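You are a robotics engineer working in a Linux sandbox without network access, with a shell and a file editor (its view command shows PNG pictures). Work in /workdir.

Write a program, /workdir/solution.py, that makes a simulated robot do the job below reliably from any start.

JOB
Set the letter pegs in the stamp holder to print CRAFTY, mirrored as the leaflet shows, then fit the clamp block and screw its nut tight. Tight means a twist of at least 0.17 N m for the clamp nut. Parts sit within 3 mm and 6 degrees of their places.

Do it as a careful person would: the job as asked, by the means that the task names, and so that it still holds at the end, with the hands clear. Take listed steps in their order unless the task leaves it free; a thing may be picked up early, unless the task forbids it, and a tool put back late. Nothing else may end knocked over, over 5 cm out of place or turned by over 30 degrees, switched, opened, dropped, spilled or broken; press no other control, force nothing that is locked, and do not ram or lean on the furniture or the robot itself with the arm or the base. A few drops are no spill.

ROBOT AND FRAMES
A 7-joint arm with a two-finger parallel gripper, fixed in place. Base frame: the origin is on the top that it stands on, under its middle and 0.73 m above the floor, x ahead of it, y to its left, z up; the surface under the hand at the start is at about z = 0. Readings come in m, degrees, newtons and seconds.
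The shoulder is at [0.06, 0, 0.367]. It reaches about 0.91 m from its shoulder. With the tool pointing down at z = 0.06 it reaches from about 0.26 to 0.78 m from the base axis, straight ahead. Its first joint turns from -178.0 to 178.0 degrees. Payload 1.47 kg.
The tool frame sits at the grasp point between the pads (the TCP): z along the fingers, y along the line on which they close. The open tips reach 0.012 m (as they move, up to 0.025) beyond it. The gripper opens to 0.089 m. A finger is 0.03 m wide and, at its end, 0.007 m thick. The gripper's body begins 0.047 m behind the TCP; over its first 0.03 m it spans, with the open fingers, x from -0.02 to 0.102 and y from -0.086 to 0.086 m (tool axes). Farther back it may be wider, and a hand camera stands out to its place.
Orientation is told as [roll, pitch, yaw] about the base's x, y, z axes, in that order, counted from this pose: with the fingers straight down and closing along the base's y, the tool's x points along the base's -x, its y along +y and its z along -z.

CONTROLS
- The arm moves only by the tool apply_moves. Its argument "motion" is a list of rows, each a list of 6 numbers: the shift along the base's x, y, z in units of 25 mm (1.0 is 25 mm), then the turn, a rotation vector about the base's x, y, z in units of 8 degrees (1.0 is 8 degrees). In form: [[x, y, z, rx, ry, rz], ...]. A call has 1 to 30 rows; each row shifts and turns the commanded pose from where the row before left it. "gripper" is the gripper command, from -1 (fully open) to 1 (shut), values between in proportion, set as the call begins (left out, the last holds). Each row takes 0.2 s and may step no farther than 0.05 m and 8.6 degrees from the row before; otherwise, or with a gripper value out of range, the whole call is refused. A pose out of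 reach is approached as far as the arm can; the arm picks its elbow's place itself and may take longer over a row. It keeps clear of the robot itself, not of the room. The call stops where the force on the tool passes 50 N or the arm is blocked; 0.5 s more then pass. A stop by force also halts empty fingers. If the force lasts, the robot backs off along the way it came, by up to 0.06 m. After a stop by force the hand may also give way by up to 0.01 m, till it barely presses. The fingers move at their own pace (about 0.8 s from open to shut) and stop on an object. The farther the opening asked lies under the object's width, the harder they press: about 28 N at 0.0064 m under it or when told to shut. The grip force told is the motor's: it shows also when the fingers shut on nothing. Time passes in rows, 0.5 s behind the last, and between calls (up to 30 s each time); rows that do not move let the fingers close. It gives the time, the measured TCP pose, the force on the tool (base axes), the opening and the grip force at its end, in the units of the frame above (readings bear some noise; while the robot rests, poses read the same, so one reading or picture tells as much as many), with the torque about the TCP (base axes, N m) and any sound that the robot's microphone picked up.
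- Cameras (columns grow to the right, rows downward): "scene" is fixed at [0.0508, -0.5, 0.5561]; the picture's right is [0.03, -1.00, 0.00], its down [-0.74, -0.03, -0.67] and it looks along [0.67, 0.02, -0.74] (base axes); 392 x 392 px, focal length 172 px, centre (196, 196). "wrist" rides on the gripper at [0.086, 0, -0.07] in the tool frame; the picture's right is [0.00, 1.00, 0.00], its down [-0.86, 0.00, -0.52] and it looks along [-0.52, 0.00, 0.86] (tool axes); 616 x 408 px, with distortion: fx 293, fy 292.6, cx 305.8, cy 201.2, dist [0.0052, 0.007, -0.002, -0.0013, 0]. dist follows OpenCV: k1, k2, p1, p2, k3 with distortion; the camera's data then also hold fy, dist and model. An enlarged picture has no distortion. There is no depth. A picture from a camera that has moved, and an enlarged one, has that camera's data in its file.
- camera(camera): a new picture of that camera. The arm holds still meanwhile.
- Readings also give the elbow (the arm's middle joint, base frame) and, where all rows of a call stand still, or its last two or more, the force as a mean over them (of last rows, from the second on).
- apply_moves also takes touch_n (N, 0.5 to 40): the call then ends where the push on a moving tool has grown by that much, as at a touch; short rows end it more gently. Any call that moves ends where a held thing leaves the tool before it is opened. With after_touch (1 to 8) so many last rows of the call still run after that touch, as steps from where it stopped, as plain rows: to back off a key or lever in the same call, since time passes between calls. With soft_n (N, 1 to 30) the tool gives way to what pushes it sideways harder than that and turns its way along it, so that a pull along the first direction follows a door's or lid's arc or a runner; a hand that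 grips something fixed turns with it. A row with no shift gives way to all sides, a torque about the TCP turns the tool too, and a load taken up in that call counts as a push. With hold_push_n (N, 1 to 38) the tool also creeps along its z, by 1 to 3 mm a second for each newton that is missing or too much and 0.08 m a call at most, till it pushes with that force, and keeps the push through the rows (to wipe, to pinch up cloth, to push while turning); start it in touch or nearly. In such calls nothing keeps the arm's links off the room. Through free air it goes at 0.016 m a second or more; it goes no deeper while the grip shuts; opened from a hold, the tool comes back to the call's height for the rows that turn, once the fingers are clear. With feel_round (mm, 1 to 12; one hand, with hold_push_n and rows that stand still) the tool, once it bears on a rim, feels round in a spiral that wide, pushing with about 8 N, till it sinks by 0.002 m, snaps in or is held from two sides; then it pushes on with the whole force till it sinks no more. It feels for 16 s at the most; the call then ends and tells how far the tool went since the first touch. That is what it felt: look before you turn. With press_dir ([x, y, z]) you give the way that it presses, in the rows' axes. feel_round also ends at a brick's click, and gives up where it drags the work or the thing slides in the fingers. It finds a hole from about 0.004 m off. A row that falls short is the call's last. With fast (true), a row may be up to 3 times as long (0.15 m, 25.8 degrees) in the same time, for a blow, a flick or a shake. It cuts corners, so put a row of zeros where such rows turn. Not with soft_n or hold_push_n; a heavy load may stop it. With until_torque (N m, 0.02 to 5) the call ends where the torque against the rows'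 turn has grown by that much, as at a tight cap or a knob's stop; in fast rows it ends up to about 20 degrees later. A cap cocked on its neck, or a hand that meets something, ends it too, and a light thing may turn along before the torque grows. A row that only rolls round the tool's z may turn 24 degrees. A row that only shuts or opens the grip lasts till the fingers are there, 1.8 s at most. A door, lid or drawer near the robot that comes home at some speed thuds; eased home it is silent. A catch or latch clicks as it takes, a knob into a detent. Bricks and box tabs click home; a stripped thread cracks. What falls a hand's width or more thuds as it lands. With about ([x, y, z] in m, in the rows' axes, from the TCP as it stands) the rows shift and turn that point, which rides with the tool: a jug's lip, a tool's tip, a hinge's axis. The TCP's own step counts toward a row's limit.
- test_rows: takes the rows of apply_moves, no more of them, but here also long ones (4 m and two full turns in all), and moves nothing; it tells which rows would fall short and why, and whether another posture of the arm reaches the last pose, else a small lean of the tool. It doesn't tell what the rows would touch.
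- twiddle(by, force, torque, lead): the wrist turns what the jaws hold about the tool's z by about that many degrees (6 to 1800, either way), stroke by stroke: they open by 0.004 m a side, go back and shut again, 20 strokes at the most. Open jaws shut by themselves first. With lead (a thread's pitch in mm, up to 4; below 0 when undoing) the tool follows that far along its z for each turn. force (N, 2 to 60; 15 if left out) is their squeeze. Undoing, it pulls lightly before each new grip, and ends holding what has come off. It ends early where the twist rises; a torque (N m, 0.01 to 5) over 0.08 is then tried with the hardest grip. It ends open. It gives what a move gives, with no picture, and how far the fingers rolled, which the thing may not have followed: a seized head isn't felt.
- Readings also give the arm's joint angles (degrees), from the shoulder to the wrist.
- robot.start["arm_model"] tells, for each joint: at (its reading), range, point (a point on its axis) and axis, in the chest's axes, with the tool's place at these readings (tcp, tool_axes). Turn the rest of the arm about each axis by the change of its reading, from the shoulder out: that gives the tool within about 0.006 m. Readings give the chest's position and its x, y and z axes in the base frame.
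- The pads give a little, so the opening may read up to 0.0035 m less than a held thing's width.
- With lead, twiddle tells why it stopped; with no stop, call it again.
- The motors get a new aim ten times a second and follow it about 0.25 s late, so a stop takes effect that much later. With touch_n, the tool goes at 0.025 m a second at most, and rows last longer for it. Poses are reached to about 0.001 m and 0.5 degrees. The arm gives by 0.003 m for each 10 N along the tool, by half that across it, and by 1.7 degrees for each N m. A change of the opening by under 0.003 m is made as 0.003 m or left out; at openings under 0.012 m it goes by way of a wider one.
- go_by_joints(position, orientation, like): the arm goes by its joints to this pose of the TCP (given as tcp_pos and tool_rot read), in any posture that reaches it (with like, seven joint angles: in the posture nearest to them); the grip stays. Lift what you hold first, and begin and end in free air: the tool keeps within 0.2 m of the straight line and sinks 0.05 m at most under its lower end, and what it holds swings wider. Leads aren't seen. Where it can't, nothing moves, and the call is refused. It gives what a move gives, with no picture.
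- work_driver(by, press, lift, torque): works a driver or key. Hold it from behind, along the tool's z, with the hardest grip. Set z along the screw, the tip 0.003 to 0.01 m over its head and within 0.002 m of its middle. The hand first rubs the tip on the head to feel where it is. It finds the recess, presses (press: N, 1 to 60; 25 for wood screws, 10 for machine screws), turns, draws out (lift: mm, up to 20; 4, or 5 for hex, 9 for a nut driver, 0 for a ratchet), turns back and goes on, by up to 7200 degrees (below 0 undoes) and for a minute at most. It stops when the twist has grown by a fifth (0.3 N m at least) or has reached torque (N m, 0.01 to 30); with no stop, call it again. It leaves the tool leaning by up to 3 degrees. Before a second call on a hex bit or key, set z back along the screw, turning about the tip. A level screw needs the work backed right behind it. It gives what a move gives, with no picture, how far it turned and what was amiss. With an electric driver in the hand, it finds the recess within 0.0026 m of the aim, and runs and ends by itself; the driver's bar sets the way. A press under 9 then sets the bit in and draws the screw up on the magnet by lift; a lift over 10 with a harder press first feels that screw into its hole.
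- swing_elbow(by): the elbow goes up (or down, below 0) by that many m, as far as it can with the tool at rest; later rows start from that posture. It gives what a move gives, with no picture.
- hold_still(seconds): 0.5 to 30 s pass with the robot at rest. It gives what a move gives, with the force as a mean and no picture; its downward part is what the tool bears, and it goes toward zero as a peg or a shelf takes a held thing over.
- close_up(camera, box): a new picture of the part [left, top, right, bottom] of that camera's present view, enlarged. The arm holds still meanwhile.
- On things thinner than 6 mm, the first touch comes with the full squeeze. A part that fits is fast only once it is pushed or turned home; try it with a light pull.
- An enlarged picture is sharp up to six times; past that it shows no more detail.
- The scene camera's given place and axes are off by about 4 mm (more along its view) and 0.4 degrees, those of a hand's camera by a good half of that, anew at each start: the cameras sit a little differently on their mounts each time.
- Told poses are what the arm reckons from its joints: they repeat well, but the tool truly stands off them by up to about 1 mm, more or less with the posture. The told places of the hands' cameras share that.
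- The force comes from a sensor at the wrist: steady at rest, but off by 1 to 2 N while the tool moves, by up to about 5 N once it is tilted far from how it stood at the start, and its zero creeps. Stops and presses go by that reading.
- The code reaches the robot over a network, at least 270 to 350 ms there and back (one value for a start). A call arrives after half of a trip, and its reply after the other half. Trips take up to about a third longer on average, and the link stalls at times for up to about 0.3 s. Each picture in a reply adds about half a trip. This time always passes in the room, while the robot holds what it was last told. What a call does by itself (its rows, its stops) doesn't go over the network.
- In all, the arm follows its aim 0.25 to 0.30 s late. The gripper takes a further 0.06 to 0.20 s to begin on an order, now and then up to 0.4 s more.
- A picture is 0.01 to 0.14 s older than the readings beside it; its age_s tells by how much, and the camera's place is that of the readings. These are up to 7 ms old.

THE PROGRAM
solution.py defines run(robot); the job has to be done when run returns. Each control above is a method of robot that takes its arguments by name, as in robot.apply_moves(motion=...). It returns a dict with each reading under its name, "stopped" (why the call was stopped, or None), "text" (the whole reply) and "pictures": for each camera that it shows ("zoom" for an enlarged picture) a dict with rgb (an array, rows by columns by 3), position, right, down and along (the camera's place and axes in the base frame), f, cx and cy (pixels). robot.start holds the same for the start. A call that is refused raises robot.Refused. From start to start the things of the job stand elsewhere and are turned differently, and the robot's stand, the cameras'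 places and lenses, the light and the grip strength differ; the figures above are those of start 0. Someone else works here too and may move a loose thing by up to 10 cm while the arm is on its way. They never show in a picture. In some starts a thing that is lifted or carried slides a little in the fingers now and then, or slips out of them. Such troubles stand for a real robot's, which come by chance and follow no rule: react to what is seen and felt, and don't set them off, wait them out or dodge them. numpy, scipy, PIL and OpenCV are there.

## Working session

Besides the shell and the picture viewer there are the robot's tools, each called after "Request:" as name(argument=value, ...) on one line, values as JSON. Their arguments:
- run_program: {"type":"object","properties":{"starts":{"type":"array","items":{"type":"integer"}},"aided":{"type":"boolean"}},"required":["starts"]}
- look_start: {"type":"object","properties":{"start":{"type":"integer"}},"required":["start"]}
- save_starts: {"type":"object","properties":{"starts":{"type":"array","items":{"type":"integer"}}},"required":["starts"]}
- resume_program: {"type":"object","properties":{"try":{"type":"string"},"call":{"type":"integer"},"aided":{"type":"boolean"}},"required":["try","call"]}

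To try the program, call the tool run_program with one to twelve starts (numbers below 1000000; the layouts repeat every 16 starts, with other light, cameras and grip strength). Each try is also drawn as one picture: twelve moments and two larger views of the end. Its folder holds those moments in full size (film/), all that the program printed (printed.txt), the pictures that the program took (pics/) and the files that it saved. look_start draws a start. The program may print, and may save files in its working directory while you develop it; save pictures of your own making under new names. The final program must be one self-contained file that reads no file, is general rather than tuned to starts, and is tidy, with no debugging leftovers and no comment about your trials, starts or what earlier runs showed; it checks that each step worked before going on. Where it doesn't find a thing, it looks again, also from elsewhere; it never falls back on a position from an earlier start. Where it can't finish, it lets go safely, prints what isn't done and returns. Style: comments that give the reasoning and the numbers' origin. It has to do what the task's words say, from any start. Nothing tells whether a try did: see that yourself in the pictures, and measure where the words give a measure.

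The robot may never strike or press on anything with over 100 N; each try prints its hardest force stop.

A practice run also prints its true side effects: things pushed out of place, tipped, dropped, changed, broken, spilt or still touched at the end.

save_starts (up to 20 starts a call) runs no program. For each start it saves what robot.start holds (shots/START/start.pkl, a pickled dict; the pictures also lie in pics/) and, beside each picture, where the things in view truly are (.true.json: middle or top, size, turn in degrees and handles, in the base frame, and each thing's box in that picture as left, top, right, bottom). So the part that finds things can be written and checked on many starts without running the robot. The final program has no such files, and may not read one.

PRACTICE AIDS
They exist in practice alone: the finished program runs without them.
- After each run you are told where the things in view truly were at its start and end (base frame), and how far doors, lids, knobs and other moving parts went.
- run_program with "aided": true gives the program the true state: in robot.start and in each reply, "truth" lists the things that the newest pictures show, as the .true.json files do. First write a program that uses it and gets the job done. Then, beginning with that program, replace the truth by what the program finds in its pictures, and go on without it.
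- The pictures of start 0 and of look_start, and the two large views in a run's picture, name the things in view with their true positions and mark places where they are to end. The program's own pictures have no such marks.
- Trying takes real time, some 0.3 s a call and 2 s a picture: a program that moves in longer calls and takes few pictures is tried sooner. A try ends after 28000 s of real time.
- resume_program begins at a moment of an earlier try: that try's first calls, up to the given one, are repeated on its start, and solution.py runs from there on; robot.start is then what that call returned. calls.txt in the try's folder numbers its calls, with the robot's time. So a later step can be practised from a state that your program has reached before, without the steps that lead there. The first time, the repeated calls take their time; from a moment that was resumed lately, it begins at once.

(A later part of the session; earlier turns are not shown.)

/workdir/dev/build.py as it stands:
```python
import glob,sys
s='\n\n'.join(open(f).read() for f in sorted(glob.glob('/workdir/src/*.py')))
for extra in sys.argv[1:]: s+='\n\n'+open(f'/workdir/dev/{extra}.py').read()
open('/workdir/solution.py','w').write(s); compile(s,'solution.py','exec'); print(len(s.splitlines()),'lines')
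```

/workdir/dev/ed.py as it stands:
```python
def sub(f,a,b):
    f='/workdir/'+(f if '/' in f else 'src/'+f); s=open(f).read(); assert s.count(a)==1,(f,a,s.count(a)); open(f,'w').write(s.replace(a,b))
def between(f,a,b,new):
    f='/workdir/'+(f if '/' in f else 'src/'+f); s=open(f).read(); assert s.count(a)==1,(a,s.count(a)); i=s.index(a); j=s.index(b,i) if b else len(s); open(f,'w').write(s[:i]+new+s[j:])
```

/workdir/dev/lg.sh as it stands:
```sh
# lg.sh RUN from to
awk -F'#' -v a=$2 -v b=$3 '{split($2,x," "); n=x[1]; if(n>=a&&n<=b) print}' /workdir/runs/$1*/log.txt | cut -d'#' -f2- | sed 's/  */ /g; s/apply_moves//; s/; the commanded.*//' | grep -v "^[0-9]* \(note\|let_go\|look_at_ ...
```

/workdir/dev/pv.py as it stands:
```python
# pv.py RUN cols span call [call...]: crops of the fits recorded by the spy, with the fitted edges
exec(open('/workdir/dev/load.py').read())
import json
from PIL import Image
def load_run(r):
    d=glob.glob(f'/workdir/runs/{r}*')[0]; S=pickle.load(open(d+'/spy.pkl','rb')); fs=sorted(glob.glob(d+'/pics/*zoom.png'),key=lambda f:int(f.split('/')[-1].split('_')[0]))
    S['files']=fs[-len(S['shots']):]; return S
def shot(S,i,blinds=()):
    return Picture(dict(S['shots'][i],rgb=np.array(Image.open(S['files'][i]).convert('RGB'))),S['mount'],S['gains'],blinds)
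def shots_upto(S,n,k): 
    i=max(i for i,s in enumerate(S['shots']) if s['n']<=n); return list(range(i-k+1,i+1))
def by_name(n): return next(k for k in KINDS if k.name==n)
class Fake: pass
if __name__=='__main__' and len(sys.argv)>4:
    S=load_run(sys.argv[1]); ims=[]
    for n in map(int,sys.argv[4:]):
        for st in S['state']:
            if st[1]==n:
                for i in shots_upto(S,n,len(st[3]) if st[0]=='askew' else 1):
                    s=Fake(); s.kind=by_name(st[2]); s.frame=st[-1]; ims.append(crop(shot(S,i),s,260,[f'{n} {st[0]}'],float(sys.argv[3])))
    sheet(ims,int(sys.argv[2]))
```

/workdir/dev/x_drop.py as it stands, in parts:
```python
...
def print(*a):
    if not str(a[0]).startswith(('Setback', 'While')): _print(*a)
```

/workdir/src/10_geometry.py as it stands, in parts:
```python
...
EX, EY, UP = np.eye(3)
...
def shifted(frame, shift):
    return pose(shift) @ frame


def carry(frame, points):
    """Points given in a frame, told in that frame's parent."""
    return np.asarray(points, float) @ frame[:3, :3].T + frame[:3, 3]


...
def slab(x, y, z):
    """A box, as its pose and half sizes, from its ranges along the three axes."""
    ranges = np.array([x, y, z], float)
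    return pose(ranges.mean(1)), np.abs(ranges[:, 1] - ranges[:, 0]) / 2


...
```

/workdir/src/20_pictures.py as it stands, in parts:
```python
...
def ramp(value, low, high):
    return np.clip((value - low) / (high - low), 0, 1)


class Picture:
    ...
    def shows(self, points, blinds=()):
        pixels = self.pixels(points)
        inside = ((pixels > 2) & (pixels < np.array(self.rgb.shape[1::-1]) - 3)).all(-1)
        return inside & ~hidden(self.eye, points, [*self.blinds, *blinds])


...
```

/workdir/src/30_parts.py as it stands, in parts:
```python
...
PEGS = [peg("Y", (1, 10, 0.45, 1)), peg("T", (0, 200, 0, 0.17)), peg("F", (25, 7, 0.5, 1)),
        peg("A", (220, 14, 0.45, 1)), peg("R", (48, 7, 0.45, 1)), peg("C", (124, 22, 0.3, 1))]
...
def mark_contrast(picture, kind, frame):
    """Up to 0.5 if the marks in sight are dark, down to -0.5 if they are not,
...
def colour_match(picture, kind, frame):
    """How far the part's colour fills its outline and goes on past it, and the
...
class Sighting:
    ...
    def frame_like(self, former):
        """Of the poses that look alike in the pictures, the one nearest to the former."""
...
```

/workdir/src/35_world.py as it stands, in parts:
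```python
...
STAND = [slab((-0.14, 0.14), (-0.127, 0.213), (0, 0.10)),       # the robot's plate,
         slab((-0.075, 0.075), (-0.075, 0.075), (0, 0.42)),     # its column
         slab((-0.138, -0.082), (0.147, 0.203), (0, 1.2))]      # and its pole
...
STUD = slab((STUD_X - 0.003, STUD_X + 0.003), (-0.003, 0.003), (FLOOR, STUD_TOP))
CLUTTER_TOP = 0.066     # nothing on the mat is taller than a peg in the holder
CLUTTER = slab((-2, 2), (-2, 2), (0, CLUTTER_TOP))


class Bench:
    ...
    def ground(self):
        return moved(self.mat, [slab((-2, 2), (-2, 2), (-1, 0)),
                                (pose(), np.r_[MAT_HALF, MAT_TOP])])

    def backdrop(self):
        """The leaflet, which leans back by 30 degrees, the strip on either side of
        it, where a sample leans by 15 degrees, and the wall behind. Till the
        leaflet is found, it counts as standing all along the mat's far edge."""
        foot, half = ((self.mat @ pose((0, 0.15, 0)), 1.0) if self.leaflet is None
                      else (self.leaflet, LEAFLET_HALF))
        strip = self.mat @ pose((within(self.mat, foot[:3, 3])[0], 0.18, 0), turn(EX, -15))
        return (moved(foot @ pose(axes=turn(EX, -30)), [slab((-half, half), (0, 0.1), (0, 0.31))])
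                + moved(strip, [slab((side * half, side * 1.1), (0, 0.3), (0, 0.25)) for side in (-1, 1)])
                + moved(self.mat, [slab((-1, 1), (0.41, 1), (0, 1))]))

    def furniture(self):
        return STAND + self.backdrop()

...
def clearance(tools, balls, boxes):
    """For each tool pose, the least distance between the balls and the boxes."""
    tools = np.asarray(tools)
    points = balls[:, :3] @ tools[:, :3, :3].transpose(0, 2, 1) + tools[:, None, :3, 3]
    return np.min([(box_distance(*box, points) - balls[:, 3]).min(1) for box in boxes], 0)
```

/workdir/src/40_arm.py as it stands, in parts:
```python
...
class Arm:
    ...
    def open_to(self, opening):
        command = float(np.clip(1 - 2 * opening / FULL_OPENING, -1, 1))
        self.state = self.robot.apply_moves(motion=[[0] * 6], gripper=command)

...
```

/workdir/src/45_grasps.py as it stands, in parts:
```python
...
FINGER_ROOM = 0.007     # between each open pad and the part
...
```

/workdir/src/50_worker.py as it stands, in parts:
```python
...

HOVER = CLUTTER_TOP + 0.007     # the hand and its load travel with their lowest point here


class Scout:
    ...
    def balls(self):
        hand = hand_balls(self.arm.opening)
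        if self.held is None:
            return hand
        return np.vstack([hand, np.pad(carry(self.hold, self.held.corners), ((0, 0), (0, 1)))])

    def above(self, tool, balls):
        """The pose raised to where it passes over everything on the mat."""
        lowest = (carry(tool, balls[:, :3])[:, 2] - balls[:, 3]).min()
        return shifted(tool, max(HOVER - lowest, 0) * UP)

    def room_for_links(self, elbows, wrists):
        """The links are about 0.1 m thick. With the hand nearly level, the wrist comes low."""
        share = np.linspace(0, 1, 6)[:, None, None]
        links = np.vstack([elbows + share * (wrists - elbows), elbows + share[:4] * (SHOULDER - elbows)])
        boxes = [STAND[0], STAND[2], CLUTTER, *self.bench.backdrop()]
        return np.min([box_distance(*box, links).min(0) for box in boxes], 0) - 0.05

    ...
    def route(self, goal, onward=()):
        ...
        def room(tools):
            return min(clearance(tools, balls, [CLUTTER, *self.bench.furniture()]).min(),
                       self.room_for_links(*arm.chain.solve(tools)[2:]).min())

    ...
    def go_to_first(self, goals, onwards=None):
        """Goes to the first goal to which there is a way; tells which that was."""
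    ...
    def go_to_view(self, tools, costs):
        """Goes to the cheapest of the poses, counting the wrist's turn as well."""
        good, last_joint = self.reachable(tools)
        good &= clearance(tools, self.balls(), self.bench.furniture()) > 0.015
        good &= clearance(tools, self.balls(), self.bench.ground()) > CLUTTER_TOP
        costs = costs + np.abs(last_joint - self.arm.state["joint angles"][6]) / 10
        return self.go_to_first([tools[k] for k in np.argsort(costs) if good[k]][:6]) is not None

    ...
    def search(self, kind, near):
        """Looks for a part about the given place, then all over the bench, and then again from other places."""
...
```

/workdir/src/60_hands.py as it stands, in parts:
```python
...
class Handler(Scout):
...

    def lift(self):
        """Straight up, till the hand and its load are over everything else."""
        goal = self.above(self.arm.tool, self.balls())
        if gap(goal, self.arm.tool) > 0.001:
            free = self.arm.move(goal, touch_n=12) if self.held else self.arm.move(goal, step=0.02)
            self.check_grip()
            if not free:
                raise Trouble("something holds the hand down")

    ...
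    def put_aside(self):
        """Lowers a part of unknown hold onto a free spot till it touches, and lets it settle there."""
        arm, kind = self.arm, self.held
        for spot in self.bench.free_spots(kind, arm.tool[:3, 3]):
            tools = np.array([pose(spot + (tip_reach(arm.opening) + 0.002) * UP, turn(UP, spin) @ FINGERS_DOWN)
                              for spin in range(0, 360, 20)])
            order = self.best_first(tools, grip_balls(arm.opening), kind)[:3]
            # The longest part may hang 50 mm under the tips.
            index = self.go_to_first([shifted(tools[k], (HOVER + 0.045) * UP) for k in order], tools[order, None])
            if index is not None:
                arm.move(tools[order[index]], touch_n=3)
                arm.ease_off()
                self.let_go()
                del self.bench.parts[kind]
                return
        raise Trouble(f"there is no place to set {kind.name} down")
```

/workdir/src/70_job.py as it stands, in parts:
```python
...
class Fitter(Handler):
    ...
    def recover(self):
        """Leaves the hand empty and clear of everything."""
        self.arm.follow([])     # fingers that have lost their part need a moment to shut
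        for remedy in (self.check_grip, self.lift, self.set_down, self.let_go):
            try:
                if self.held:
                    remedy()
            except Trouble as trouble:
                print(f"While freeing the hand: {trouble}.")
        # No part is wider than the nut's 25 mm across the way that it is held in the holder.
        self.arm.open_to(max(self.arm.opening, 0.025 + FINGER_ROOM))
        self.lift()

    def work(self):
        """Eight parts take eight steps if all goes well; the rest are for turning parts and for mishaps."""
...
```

```bash
cd /workdir; cat > /tmp/e.py <<'EOF'
exec(open('/workdir/dev/ed.py').read())
sub('35_world.py','''CLUTTER_TOP = 0.066     # nothing on the mat is taller than a peg in the holder
CLUTTER = slab((-2, 2), (-2, 2), (0, CLUTTER_TOP))
''','''ROW_TOP = 0.066         # the pegs in the holder, with 2 mm to spare
''')
sub('35_world.py','''    def backdrop(self):''','''    def clutter_top(self):
        """Only a part that has fallen onto others stands higher than the row of pegs."""
        return max([ROW_TOP] + [carry(frame, kind.corners)[:, 2].max() for kind, frame in self.parts.items()])

    def clutter(self):
        return slab((-2, 2), (-2, 2), (0, self.clutter_top()))

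    def backdrop(self):''')
sub('50_worker.py','''HOVER = CLUTTER_TOP + 0.007     # the hand and its load travel with their lowest point here
''','''HOVER = 0.007       # the hand and its load travel this far over the tallest thing on the mat
''')
sub('50_worker.py','''    def above(self, tool, balls):
        """The pose raised to where it passes over everything on the mat."""
        lowest = (carry(tool, balls[:, :3])[:, 2] - balls[:, 3]).min()
        return shifted(tool, max(HOVER - lowest, 0) * UP)''','''    def above(self, tool, balls, hover=HOVER):
        """The pose raised to where it passes over everything on the mat."""
        lowest = (carry(tool, balls[:, :3])[:, 2] - balls[:, 3]).min()
        return shifted(tool, max(self.bench.clutter_top() + hover - lowest, 0) * UP)''')
sub('50_worker.py','[STAND[0], STAND[2], CLUTTER, *self','[STAND[0], STAND[2], self.bench.clutter(), *self')
sub('50_worker.py','[CLUTTER, *self.bench.furniture()]','[self.bench.clutter(), *self.bench.furniture()]')
sub('50_worker.py','clearance(tools, self.balls(), self.bench.ground()) > CLUTTER_TOP','clearance(tools, self.balls(), [self.bench.clutter()]) > HOVER')
sub('60_hands.py','''            index = self.go_to_first([shifted(tools[k], (HOVER + 0.045) * UP) for k in order], tools[order, None])''','''            index = self.go_to_first([self.above(tools[k], self.balls(), 0.05) for k in order], tools[order, None])''')
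sub('60_hands.py','''    def lift(self):
        """Straight up, till the hand and its load are over everything else."""
        goal = self.above(self.arm.tool, self.balls())''','''    def lift(self, hover=HOVER):
        """Straight up, till the hand and its load are over everything else."""
        goal = self.above(self.arm.tool, self.balls(), hover)''')
sub('70_job.py','''        self.arm.open_to(max(self.arm.opening, 0.025 + FINGER_ROOM))
        self.lift()''','''        self.arm.open_to(max(self.arm.opening, 0.025 + FINGER_ROOM))
        # A peg that has fallen may be standing on top of the others.
        if self.bench:
            self.lift(HOVER + 2 * PEGS[0].half[2])''')
EOF
python /tmp/e.py; python dev/build.py; grep -n "CLUTTER" src/*.py dev/*.py | head; sh dev/lg.sh 031_start57 410 436 | grep -v "touch_n\|gripper\|can_hold" | cut -c1-140; python dev/pv.py 031_start57 4 0.04 415 427
```

```text
1923 lines
412 = peg E 0.90 at [-230.3 69.3 23. ] err [0.1 0.6 0. ] dyaw -1.3 tilt 0/0
412 review
415 ~ seated 0.98 [98. 97. 0. 50. 68.]
415 = True [ 0.1 -0.3 0. ] err [0.4 0.5 0.3] dyaw 0.1 tilt 0/0
415 ~ seated 0.37 [44. 38. 11. 7. 99.]
415 = False [-0.5 0.1 0. ] err [ -29.1 -121.9 22.3] dyaw -10.2 tilt 0/0
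418 ~ seated 0.11 [19. 0. 1. 0. 88.]
418 = False [-0.9 0.3 0. ] err [ -29.1 -121.9 22.3] dyaw -10.2 tilt 0/0
418 pick peg T
418 examine peg T
427 ~ askew x3 peg T 0.61 [85. 0. 7. 57. 35.] at [-68. -1. 46.] err [ -29.7 -106.4 23. ] dyaw -10.5 tilt 0/0
427 search peg T
431 = peg C 0.97 at [-154.3 -46.9 23. ] err [ 0.6 -0. 0. ] dyaw 0.2 tilt 0/0
431 = peg F 0.97 at [-158.1 31. 23. ] err [ 0.6 -0.4 0. ] dyaw 0.9 tilt 0/0
431 = peg T 0.77 at [-174.4 28.3 23. ] err [-0. -0.1 0. ] dyaw -0.0 tilt 0/0
436 = peg T 1.01 at [-175.2 27.8 23. ] err [-0.6 0.6 0. ] dyaw -0.1 tilt 0/0
436 = turning w 20 hold [-14. 0. 13.] pitch 0
```

View /workdir/pics/show.png

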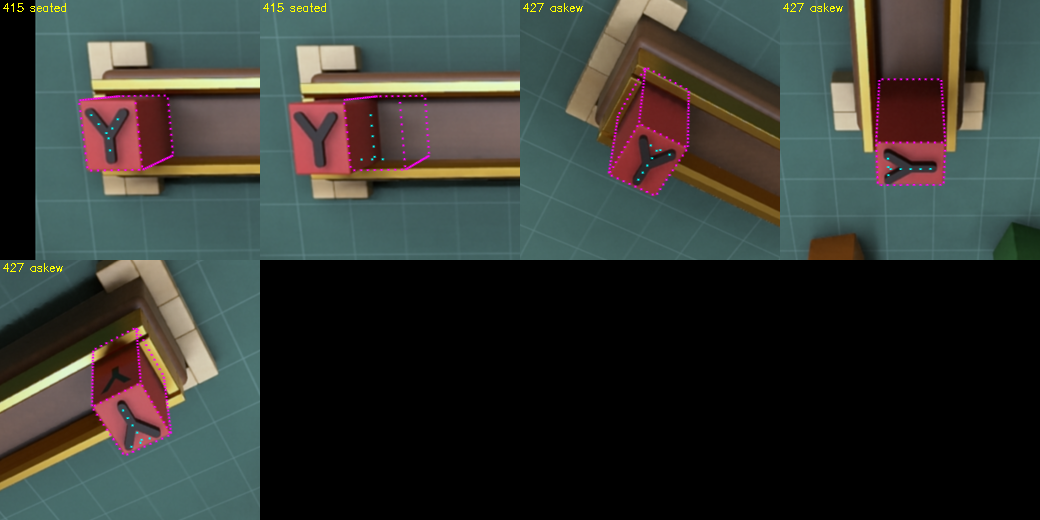

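```bash
cd /workdir; python - <<'EOF'
import re,glob,collections
low=[]
for f in glob.glob('/workdir/runs/0[23][0-9]_*/log.txt'):
    if f.split('/')[3][:3]<'023': continue
    for l in open(f):
        m=re.search(r'~ (held|seated|askew x3 [a-zA-Z ]+?) (\d\.\d\d) \[(.*?)\]',l)
        if m:
            t=[float(x) for x in m[3].split()]
            if float(m[2])>.54 and t[1]<55: low.append((t[1],m[1],m[2],f.split('/')[3],l.split()[1]))
for x in sorted(low)[:14]: print(x)
EOF
```

```text
(0.0, 'askew x3 peg T', '0.61', '031_start57', '#427')
(32.0, 'seated', '0.70', '030_start48', '#155')
(34.0, 'seated', '0.72', '030_start48', '#218')
(36.0, 'held', '0.72', '027_start35', '#433')
(40.0, 'seated', '0.78', '023_start11', '#114')
(43.0, 'held', '0.69', '030_start35', '#188')
(44.0, 'seated', '0.72', '027_start33', '#261')
(50.0, 'seated', '0.84', '023_start11', '#114')
(51.0, 'seated', '0.75', '027_start33', '#326')
```

```bash
cd /workdir; cat > /tmp/e.py <<'EOF'
exec(open('/workdir/dev/ed.py').read())
between('30_parts.py','''        self.terms = np.array(''','''    def frame_like(''','''        # Edges and marks alone could be another peg's; even in deep shade a third of the colour shows.
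        self.score = (0.55 * edge_share + 0.3 * inside - 0.1 * outside + 0.3 * np.clip(max(marks), -0.5, 0.5)
                      ) * ramp(self.in_sight, 0.1, 0.3) * ramp(inside, 0.05, 0.2)

''')
T='''_Sighting = Sighting
class Sighting(_Sighting):
    def __init__(s, kind, frame, pictures, e): _Sighting.__init__(s, kind, frame, pictures, e); s._e = e
    @property
    def terms(s):
        c = np.array([colour_match(p, s.kind, s.as_fitted) for p in s.pictures]); c = np.average(c, 0, c[:, 2] + 1e-6)
        return np.array([s._e, c[0], c[1], sum(mark_contrast(p, s.kind, s.frame) for p in s.pictures), c[2]])
'''
open('/workdir/dev/spy.py','a').write(T); open('/workdir/dev/load.py','a').write('\n'+T)
EOF
python /tmp/e.py; python dev/build.py spy x_drop; cp -r src backup/src_$(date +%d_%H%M)
```

```text
2029 lines
```

Request:
run_program(starts=[53,70,78], aided=true)

```text
start 53: the program ran to its end; ended at 786 s after 464 calls; force stops 0; side effects: none; picture: runs/032_start53/film.png
truly, at the start (base frame, m): red letter peg middle [0.382, -0.652, 0.024], turned -150.0 degrees; white letter peg middle [0.352, -0.507, 0.024], turned -151.0 degrees; orange letter peg middle [0.219, -0.325, 0.024], turned -121.0 degrees; blue letter peg middle [0.375, -0.303, 0.024], turned -56.0 degrees; yellow letter peg middle [0.389, -0.531, 0.024], turned -59.0 degrees; green letter peg middle [0.366, -0.264, 0.024], turned -56.0 degrees; clamp block middle [0.299, -0.133, 0.016], turned 83.0 degrees; clamp nut middle [0.188, -0.45, 0.012], turned 178.0 degrees; purple letter peg middle [0.35, -0.175, 0.024], turned 0.0 degrees; stamp holder middle [0.28, -0.405, 0.033], turned -90.0 degrees; stamp leaflet middle [0.567, -0.363, 0.133], turned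 -93.0 degrees; stamp project board middle [0.28, -0.405, 0.007], turned -90.0 degrees; pink letter peg middle [0.21, -0.545, 0.024], turned -90.0 degrees
truly, at the end (base frame, m): red letter peg middle [0.28, -0.337, 0.046], turned -90.0 degrees; white letter peg middle [0.236, -0.349, 0.014], turned 165.0 degrees; orange letter peg middle [0.218, -0.323, 0.024], turned -118.0 degrees; blue letter peg middle [0.375, -0.303, 0.024], turned -56.0 degrees; yellow letter peg middle [0.389, -0.531, 0.024], turned -59.0 degrees; green letter peg middle [0.366, -0.264, 0.024], turned -56.0 degrees; clamp block middle [0.299, -0.133, 0.016], turned 83.0 degrees; clamp nut middle [0.188, -0.45, 0.012], turned 178.0 degrees; stamp holder middle [0.28, -0.404, 0.033], turned -90.0 degrees; stamp project board middle [0.28, -0.405, 0.007], turned -90.0 degrees; pink letter peg middle [0.21, -0.545, 0.024], turned -90.0 degrees; purple letter peg middle [0.35, -0.175, 0.024], turned 0.0 degrees; stamp leaflet middle [0.567, -0.363, 0.133], turned -93.0 degrees
Stopped: too much has gone wrong. Not done: peg T, peg F, peg A, peg R, peg C, clamp block, clamp nut.
t 786 cpu 86 calls 464

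start 70: the program ran to its end; ended at 1609 s after 763 calls; force stops 0; side effects: none; picture: runs/032_start70/film.png
truly, at the start (base frame, m): red letter peg middle [0.48, -0.653, 0.018], turned 167.0 degrees; white letter peg middle [0.355, -0.134, 0.024], turned -129.0 degrees; orange letter peg middle [0.428, -0.401, 0.024], turned 34.0 degrees; blue letter peg middle [0.393, -0.241, 0.024], turned 51.0 degrees; yellow letter peg middle [0.261, -0.32, 0.024], turned 39.0 degrees; green letter peg middle [0.411, -0.46, 0.024], turned -151.0 degrees; clamp block middle [0.342, -0.194, 0.016], turned -122.0 degrees; clamp nut middle [0.206, -0.345, 0.012], turned 10.0 degrees; stamp holder middle [0.33, -0.355, 0.033], turned -90.0 degrees; pink letter peg middle [0.26, -0.495, 0.024], turned -90.0 degrees; stamp project board middle [0.33, -0.355, 0.007], turned -90.0 degrees; stamp leaflet middle [0.593, -0.353, 0.133], turned -90.0 degrees; purple letter peg middle [0.4, -0.125, 0.024], turned 0.0 degrees
truly, at the end (base frame, m): red letter peg middle [0.329, -0.287, 0.046], turned -90.0 degrees; white letter peg middle [0.329, -0.303, 0.046], turned -90.0 degrees; orange letter peg middle [0.329, -0.319, 0.046], turned -90.0 degrees; blue letter peg middle [0.329, -0.334, 0.046], turned -90.0 degrees; yellow letter peg middle [0.329, -0.35, 0.046], turned -90.0 degrees; green letter peg middle [0.329, -0.366, 0.046], turned -90.0 degrees; clamp block middle [0.329, -0.402, 0.038], turned -90.0 degrees; clamp nut middle [0.33, -0.415, 0.054], turned 55.0 degrees; stamp holder middle [0.33, -0.355, 0.033], turned -90.0 degrees; stamp project board middle [0.33, -0.355, 0.007], turned -90.0 degrees; pink letter peg middle [0.26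, -0.495, 0.024], turned -90.0 degrees; purple letter peg middle [0.4, -0.125, 0.024], turned 0.0 degrees; stamp leaflet middle [0.593, -0.353, 0.133], turned -90.0 degrees
The stamp is set and its nut is tight.
t 1608 cpu 117 calls 763

start 78: the program ran to its end; ended at 788 s after 415 calls; force stops 0; side effects: none; picture: runs/032_start78/film.png
truly, at the start (base frame, m): red letter peg middle [0.672, 0.373, 0.018], turned -36.0 degrees; white letter peg middle [0.122, 0.428, 0.024], turned -115.0 degrees; orange letter peg middle [0.405, 0.391, 0.024], turned 159.0 degrees; blue letter peg middle [-0.025, 0.274, 0.008], turned -160.0 degrees; yellow letter peg middle [0.333, 0.43, 0.024], turned 112.0 degrees; green letter peg middle [0.301, 0.231, 0.024], turned -35.0 degrees; clamp block middle [0.543, 0.267, 0.016], turned 96.0 degrees; clamp nut middle [0.341, 0.486, 0.006], turned 82.0 degrees; stamp holder middle [0.305, 0.33, 0.033], turned 0.0 degrees; stamp project board middle [0.305, 0.33, 0.007], turned 0.0 degrees; purple letter peg middle [0.075, 0.4, 0.024], turned 90.0 degrees; stamp leaflet middle [0.252, 0.613, 0.133], turned 0.0 degrees; pink letter peg middle [0.445, 0.26, 0.024], turned 0.0 degrees
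truly, at the end (base frame, m): red letter peg middle [0.236, 0.329, 0.046], turned 0.0 degrees; white letter peg middle [0.252, 0.329, 0.046], turned 0.0 degrees; orange letter peg middle [0.268, 0.329, 0.046], turned 0.0 degrees; blue letter peg middle [0.291, 0.284, 0.014], turned 93.0 degrees; yellow letter peg middle [0.333, 0.43, 0.024], turned 112.0 degrees; green letter peg middle [0.304, 0.228, 0.024], turned -38.0 degrees; clamp block middle [0.543, 0.267, 0.016], turned 96.0 degrees; clamp nut middle [0.341, 0.486, 0.006], turned 82.0 degrees; stamp holder middle [0.305, 0.329, 0.033], turned 0.0 degrees; stamp project board middle [0.305, 0.33, 0.007], turned 0.0 degrees; pink letter peg middle [0.445, 0.26, 0.024], turned 0.0 degrees; purple letter peg middle [0.075, 0.4, 0.024], turned 90.0 degrees; stamp leaflet middle [0.252, 0.613, 0.133], turned 0.0 degrees
During handling of the above exception, another exception occurred:

Traceback (most recent call last):
  File "solution.py", line 1999, in run
    try: _run(_Robot(robot))
         ~~~~^^^^^^^^^^^^^^^
  File "solution.py", line 1918, in run
    fitter.work()
    ~~~~~~~~~~~^^
  File "solution.py", line 1906, in work
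    self.recover()
    ~~~~~~~~~~~~^^
  File "solution.py", line 1957, in outer
    r = inner(self, *a, **k)
  File "solution.py", line 1892, in recover
    self.lift(HOVER + 2 * PEGS[0].half[2])
    ~~~~~~~~~^^^^^^^^^^^^^^^^^^^^^^^^^^^^^
  File "solution.py", line 1586, in lift
    raise Trouble("something holds the hand down")
<run_path>.Trouble: something holds the hand down

t 788 cpu 66 calls 415
```

```bash
cd /workdir; sh dev/lg.sh 032_start53 150 235 | grep -v "can_hold\|askew x1\|make_out" | cut -c1-150 | head -24; echo; tail -75 runs/032_start78/log.txt | grep -v "^ *File\|^  *[~^]\|can_hold" | sed 's/the force on.*//' | cut -c1-150 | head -34
```

```text
152 ~ seated 0.97 [ 95. 99. 0. 50. 100.]
152 = True [0.1 0.1 0. ] err [-0.6 0.2 0.2] dyaw -0.2 tilt 0/0
152 pick peg T
152 examine peg T
161 ~ askew x3 peg T 0.93 [91. 97. 9. 50. 99.] at [-56.5 -43.6 15.1] err [-0.5 -0.1 1.1] dyaw 161.3 tilt 90/90
161 !! the hand cannot get at peg T
161 !! the hand cannot get at peg T
161 recover
163 review
166 ~ seated 0.95 [ 92. 100. 1. 50. 100.]
166 = True [0.1 0.2 0. ] err [-0.5 0.1 0.2] dyaw -0.2 tilt 0/0
166 pick peg T
166 examine peg T
175 ~ askew x3 peg T 0.94 [92. 97. 9. 50. 99.] at [-56.6 -43.7 14.9] err [-0.7 -0. 0.9] dyaw 155.0 tilt 90/90
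175 !! the hand cannot get at peg T
175 !! the hand cannot get at peg T
175 recover
177 review
180 ~ seated 0.97 [ 94. 100. 0. 50. 100.]
180 = True [0.2 0.2 0. ] err [-0.5 0.3 0.2] dyaw -0.2 tilt 0/0
180 pick peg T
180 examine peg T
189 ~ askew x3 peg T 0.94 [92. 97. 7. 50. 99.] at [-56.5 -43.6 14.8] err [-0.6 -0.1 0.8] dyaw 166.8 tilt 90/90
189 !! the hand cannot get at peg T

 729.2 #382  . apply_moves {'gripper': 1.0} z0.0475 w0.0202 F [-0.1, 0.01, 0.17] q7 -94  
 733.1 #383  . apply_moves {'touch_n': 12} z0.1149 w0.0202 F [-0.08, 0.08, -0.27] q7 -93  
 733.1 #383 fit_peg peg A
 733.1 #383  line_up peg A
 735.8 #385   look_at_hold
 735.8 #386    ~ held 0.96 [ 95.  97.   0.  50. 100.] was [ 9.1  0.  24.5] true [ 9.2 -0.  23. ]
 735.8 #386    = hold [ 9.1  0.  24.5] swivel 0.0 err [ 0.1  0.  -0.5] dyaw 0.2 tilt 0/0
 743.0 #390  . apply_moves {'gripper': 1.0} z0.1247 w0.0000 F [-0.08, 0.17, 0.29] q7 -140  
 743.0 #390  !! FORCED DROP peg A
 743.0 #390  !! peg A is not in the fingers
 743.0 #390 recover
 747.1 #393 search peg A
 751.5 #397  note
 751.5 #397 review
 755.5 #400  is_seated peg Y
 755.5 #400   ~ seated 0.97 [97. 96.  0. 50. 70.]
 755.5 #400   = True [0.3 0.1 0. ] err [ 0.5 -0.4 -0.2] dyaw -0.0 tilt 0/0
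 755.5 #400  is_seated peg T
 755.5 #400   ~ seated 0.94 [100.  83.   4.  50.  76.]
 755.5 #400   = True [-0.  -0.4  0. ] err [ 0.2 -0.8 -0.2] dyaw -0.0 tilt 0/0
 755.5 #400  is_seated peg F
 755.5 #400   ~ seated 0.92 [ 97.  84.  10.  50. 100.]
 755.5 #400   = True [-0.3  0.1  0. ] err [-0.1 -0.4 -0.2] dyaw -0.0 tilt 0/0
 755.5 #400 pick peg A
 755.5 #400  come_over peg A
 755.5 #400   examine peg A
 772.9 #409    ~ askew x3 peg A 0.94 [91. 97.  0. 50. 94.] at [-14.8 -44.8  14.6] err [-0.4 -0.7  0.6] dyaw 2.6 tilt 90/90
 784.4 #412   . apply_moves {} z0.1039 w0.0320 F [0.2, 0.1, 0.1] q7 176  {'out of reach, approached as far as the arm can': 'row 4 (row 4: joint 7 at 
 784.4 #412   !! the way was cut short (None)
 784.4 #412  !! the way was cut short (None)
 784.4 #412 recover
 787.8 #415  . apply_moves {} z0.1056 w0.0320 F [0.3, 0.2, 0.1] q7 176  {'out of reach, approached as far as the arm can': 'row 1 (row 1: joint 7 at i
 787.8 #415  !! something holds the hand down
 787.8 #415 Traceback (most recent call last):
```

```bash
cd /workdir; cp -r src backup/src_$(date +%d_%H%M); wc -l src/*.py; cat src/70_job.py
```

```text
   96 src/10_geometry.py
  175 src/20_pictures.py
  120 src/25_bench.py
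  396 src/30_parts.py
   95 src/35_world.py
  214 src/40_arm.py
  157 src/45_grasps.py
  221 src/50_worker.py
  187 src/60_hands.py
  244 src/70_job.py
 1905 total
# ---------------------------------------------------------------- the job

NUT_PITCH = 1.0         # mm a turn, as on any M6 stud
# N m, one for each run of two turns; the nut needs about six turns. 0.25 is half as
# much again as is asked for, and the lower ones are for a grip that slips before that.
NUT_TORQUES = (0.25,) * 6 + (0.22, 0.22, 0.2, 0.2, 0.185, 0.185)
# The stud stands 11 mm above the block; a nut that is 3 mm lower than that has slipped over its tip.
ON_STUD = 0.008


class Fitter(Handler):
    """Puts the parts into the holder one by one."""

    def __init__(self, robot):
        super().__init__(robot)
        self.doubtful = False       # something went wrong, and seated parts may have been jolted

    def line_up(self, kind, offset=0.0):
        """Brings the held part over its seat, by a picture that shows both; gives
        the tool's pose with the part seated, but for the offset along the channel."""
        arm, bench = self.arm, self.bench

        def seated(spin):
            return bench.seat(kind) @ flat_pose(offset, 0, 0, spin) @ np.linalg.inv(self.hold)

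        spins = np.arange(0, 360, 10 if kind.is_round else 360)
        # The nut may be turned any way; the wrist is kept mid-range for the strokes that follow.
        good, last_joint = self.reachable([seated(spin) for spin in spins])
        spins = spins[np.argsort(np.abs(last_joint) + 1000 * ~good)][:6]
        index = self.go_to_first([self.above(seated(spin), self.balls()) for spin in spins],
                                 [[seated(spin)] for spin in spins])
        if index is None:
            raise Trouble(f"the arm cannot bring {kind.name} to the holder")
        shot, is_clear = self.look_at_hold(0.06)
        if not is_clear:
            raise Trouble(f"{kind.name} is not seen clearly in the fingers")
        blinds = [(arm.tool @ self.hold, kind.half + 0.001), *bench.part_boxes()]
        bench.holder = follow_holder(self.develop(shot, blinds), bench.holder)
        tool = seated(spins[index])
        if not fits_still(kind, within(self.hold, tip_reach(arm.opening) * UP), angle(tool[:3, 2], -UP)):
            raise Trouble(f"{kind.name} has slid too far in the fingers")
        arm.move(self.above(tool, self.balls()))
        return tool

    def lower(self, tool, touch):
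        """Goes down toward the pose and 2 mm past it; gives the height still missing."""
        self.arm.move(shifted(tool, -0.002 * UP), touch_n=touch)
        self.check_grip()
        return self.arm.tool[2, 3] - tool[2, 3]

    def feel_in(self, tool):
        """With the part on a rail or on the stud's tip, feels round till it slips
        past; gives the height still missing."""
        self.arm.follow([], hold_push_n=6, feel_round=3)
        self.check_grip()
        return self.arm.tool[2, 3] - tool[2, 3]

    def fit_peg(self, kind):
        """Down 5 mm beside its place, then along the channel till it meets its neighbour."""
        tool = self.line_up(kind, 0.005)
        # The rails' friction takes a few newtons, so a touch counts from 9 N on.
        # A peg that lands on a rail is left up to 12 mm too high.
        too_high = self.lower(tool, touch=9)
        if too_high > 0.015 or (too_high > 0.005 and self.feel_in(tool) > 0.005):
            raise Trouble(f"{kind.name} does not go down between the rails")
        self.arm.ease_off()
        for _ in range(3):
            # Rubbing on a rail can pass for the touch, so it counts only near the seat.
            missing = within(self.bench.seat(kind), (self.arm.tool @ self.hold)[:3, 3])[0]
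            if missing > 0.0008:
                self.arm.shift(-(missing + 0.004) * self.bench.holder[:3, 0], step=0.001, touch_n=4)
        self.let_go()

    def fit_block(self, kind):
        tool = self.line_up(kind)
        if self.lower(tool, touch=9) > 0.003 and self.feel_in(tool) > 0.003:
            raise Trouble(f"{kind.name} does not go down over the stud")
        self.arm.ease_off()
        self.let_go()

    def fit_nut(self, kind):
        arm = self.arm
        tool = self.line_up(kind)
        hanging = arm.force[2]
        if self.lower(tool, touch=4) > ON_STUD and self.feel_in(tool) > ON_STUD:
            # A light pull settles it: a nut that has caught the thread brings
            # the holder's 2 N along, and must not be lifted any farther.
            arm.ease_off()
            arm.shift(0.003 * UP, step=0.001)
            if arm.force[2] > hanging - 1:
                raise Trouble(f"{kind.name} does not go onto the stud")
            arm.shift(-0.003 * UP, step=0.001)
        self.bench.parts[kind], self.held = arm.tool @ self.hold, None
        self.tighten()

    def round_nut(self, axes):
        """The tool's pose over the nut, at the height that the nut has when it is down."""
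        height = (self.bench.seat(NUT) @ np.linalg.inv(fitting_holds(NUT)[0]))[2, 3]
        return pose((*self.bench.parts[NUT][:2, 3], height), swing(axes[:, 2], -UP) @ axes)

    def tighten(self):
        """Runs the nut down, till the torque has been met twice. The pads are long
        enough to hold it all the way from one height, to which they go back for each run."""
        arm, width, times_met = self.arm, 2 * NUT.half[0], 0
        for torque in NUT_TORQUES:
            arm.open_to(width + 2 * FINGER_ROOM)
            arm.move(self.round_nut(arm.tool[:3, :3]), touch_n=5)
            arm.open_to(0)
            if not grips(arm.opening, width):
                del self.bench.parts[NUT]
                raise Trouble(f"{NUT.name} is not between the fingers")
            times_met += "rose to the torque" in str(arm.twiddle(by=720, lead=NUT_PITCH, torque=torque)["stopped"])
            if times_met == 2:
                self.bench.parts[NUT] = self.bench.seat(NUT)
                arm.open_to(width + 2 * FINGER_ROOM)
                return self.lift()
        raise Trouble(f"{NUT.name} does not come tight")

    def tighten_again(self):
        """A nut that sits on the thread can't be lifted off; the fingers go back round it."""
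        tools = np.array([self.round_nut(turn(UP, spin) @ FINGERS_DOWN) for spin in range(0, 360, 15)])
        good, last_joint = self.reachable(tools)
        tools = tools[np.argsort(np.abs(last_joint) + 1000 * ~good)[:6]]
        if self.go_to_first([self.above(tool, self.balls()) for tool in tools], tools[:, None]) is None:
            raise Trouble(f"the fingers cannot get round {NUT.name}")
        self.tighten()

    def is_seated(self, kind, shot):
        """Whether the shot shows the part in its place. Of the 3 mm and 6 degrees
        that the job allows, 0.7 mm and 2 degrees are kept for the picture's error.
        Behind the block a peg can't stray by more than its 2 mm of play, so there
        the picture gets the benefit of the doubt. The stud hides the dark holes,
        so the block and the nut score lower here than elsewhere."""
        bench = self.bench
        seat = bench.seat(kind)
        sighting = sight_seated(self.develop(shot, bench.part_boxes(kind) + bench.holder_boxes()), kind, seat)
        if sighting.score < SURE - 0.12:
            return False
        bench.parts[kind] = frame = sighting.frame_like(seat)
        allowed = 0.0037 if kind in PEGS and BLOCK in self.fitted else 0.0023
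        return gap(frame, seat) < allowed and np.linalg.norm(turn_between(seat, frame)) < 4

    def review(self):
        """Looks at the whole row from above, and if in doubt from a second side.
        From the first part that is out of place on, the parts count as loose again."""
        bench, seated = self.bench, set()
        middle, spins = carry(bench.holder, (0, 0, 0.05)), np.arange(0, 360, 30)
        for pitches in ((15, 5, 25), (-5, -15, 35)):
            tools = view_poses(middle, 0.2, heading(bench.holder[:3, 0]) + spins, pitches)
            costs = np.add.outer((0, 10, 20), 60 * np.abs(np.cos(np.radians(spins)))).ravel()
            if len(seated) < len(self.fitted) and self.go_to_view(tools, costs):
                shot = self.shot_of(middle, 0.065)
                bench.holder = follow_holder(self.develop(shot, bench.part_boxes()), bench.holder)
                seated |= {kind for kind in self.fitted if kind not in seated and self.is_seated(kind, shot)}
        self.fitted = list(itertools.takewhile(seated.__contains__, self.fitted))

    def confirm(self, kind):
        """Checks the part just fitted, and the whole row before the block and after the nut."""
        bench = self.bench
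        self.fitted.append(kind)
        seat = bench.seat(kind)
        is_seated = kind is not NUT and self.is_seated(kind, self.shot_of(seat[:3, 3], 0.05))
        if is_seated and kind in PEGS:
            # A peg that seems to lie beyond its seat has pushed the holder along within its cleats.
            bench.holder = bench.holder @ pose((0.7 * min(within(seat, bench.parts[kind][:3, 3])[0], 0), 0, 0))
        if not is_seated or kind is PEGS[-1]:
            self.review()
        if kind not in self.fitted:
            raise Trouble(f"{ORDER[len(self.fitted)].name} is not in its place")

    def next_step(self):
        """Does what is due: finds what is lost, clears the holder of what is out
        of place, or brings the next part."""
        bench = self.bench
        for kind in ORDER:
            if kind not in bench.parts:
                self.search(kind, self.arm.tool[:3, 3])
        doubtful, self.doubtful = self.doubtful, False
        if doubtful and self.fitted and not self.strays():
            self.review()
        due, strays = ORDER[len(self.fitted)], self.strays()
        # The stray on top, or else the one nearest to the open end, is in nobody's way.
        kind = max(strays or [due], key=lambda each: within(bench.holder, bench.parts[each][:3, 3]) @ (1, 0, 10))
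        x, y, z = within(bench.seat(NUT), bench.parts[NUT][:3, 3])
        if np.hypot(x, y) < 0.003 and z < ON_STUD + 0.002 and bench.parts[NUT][2, 2] > 0.95:
            if due is not NUT:
                raise Hopeless(f"{due.name} is out of place, with the nut already on")
            self.tighten_again()
            return self.confirm(NUT)
        self.pick(kind, doubtful)
        if strays or self.use != FITTING:
            self.doubtful = bool(strays)
            return self.set_down()
        {BLOCK: self.fit_block, NUT: self.fit_nut}.get(kind, self.fit_peg)(kind)
        self.confirm(kind)

    def strays(self):
        return [kind for kind in ORDER if kind not in self.fitted and self.bench.is_on_holder(kind)]

    def recover(self):
        """Leaves the hand empty and clear of everything."""
        self.arm.follow([])     # fingers that have lost their part need a moment to shut
        for remedy in (self.check_grip, self.lift, self.set_down, self.let_go):
            try:
                if self.held:
                    remedy()
            except Trouble as trouble:
                print(f"While freeing the hand: {trouble}.")
        # No part is wider than the nut's 25 mm across the way that it is held in the holder.
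        self.arm.open_to(max(self.arm.opening, 0.025 + FINGER_ROOM))
        # A peg that has fallen may be standing on top of the others.
        if self.bench:
            self.lift(HOVER + 2 * PEGS[0].half[2])

    def work(self):
        """Eight parts take eight steps if all goes well; the rest are for turning parts and for mishaps."""
        setbacks, is_surveyed = 0, False
        for _ in range(90):
            try:
                if not is_surveyed:
                    self.survey()
                    is_surveyed = True
                self.next_step()
            except (Trouble, self.arm.robot.Refused) as trouble:
                print(f"Setback: {trouble}.")
                setbacks, self.doubtful = setbacks + 1, True
                self.recover()
            if len(self.fitted) == len(ORDER):
                return
            # The job takes 10 to 15 minutes; one that takes five times as long is going round in circles.
            if setbacks == (25 if is_surveyed else 3) or self.arm.state["t"] > 4500:
                break
        raise Hopeless("too much has gone wrong")


def run(robot):
    fitter = Fitter(robot)
    try:
        fitter.work()
        print("The stamp is set and its nut is tight.")
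    except (Hopeless, robot.Refused) as reason:
        fitter.recover()
        missing = [kind.name for kind in ORDER if kind not in fitter.fitted]
        print(f"Stopped: {reason}. Not done: {', '.join(missing)}.")
```

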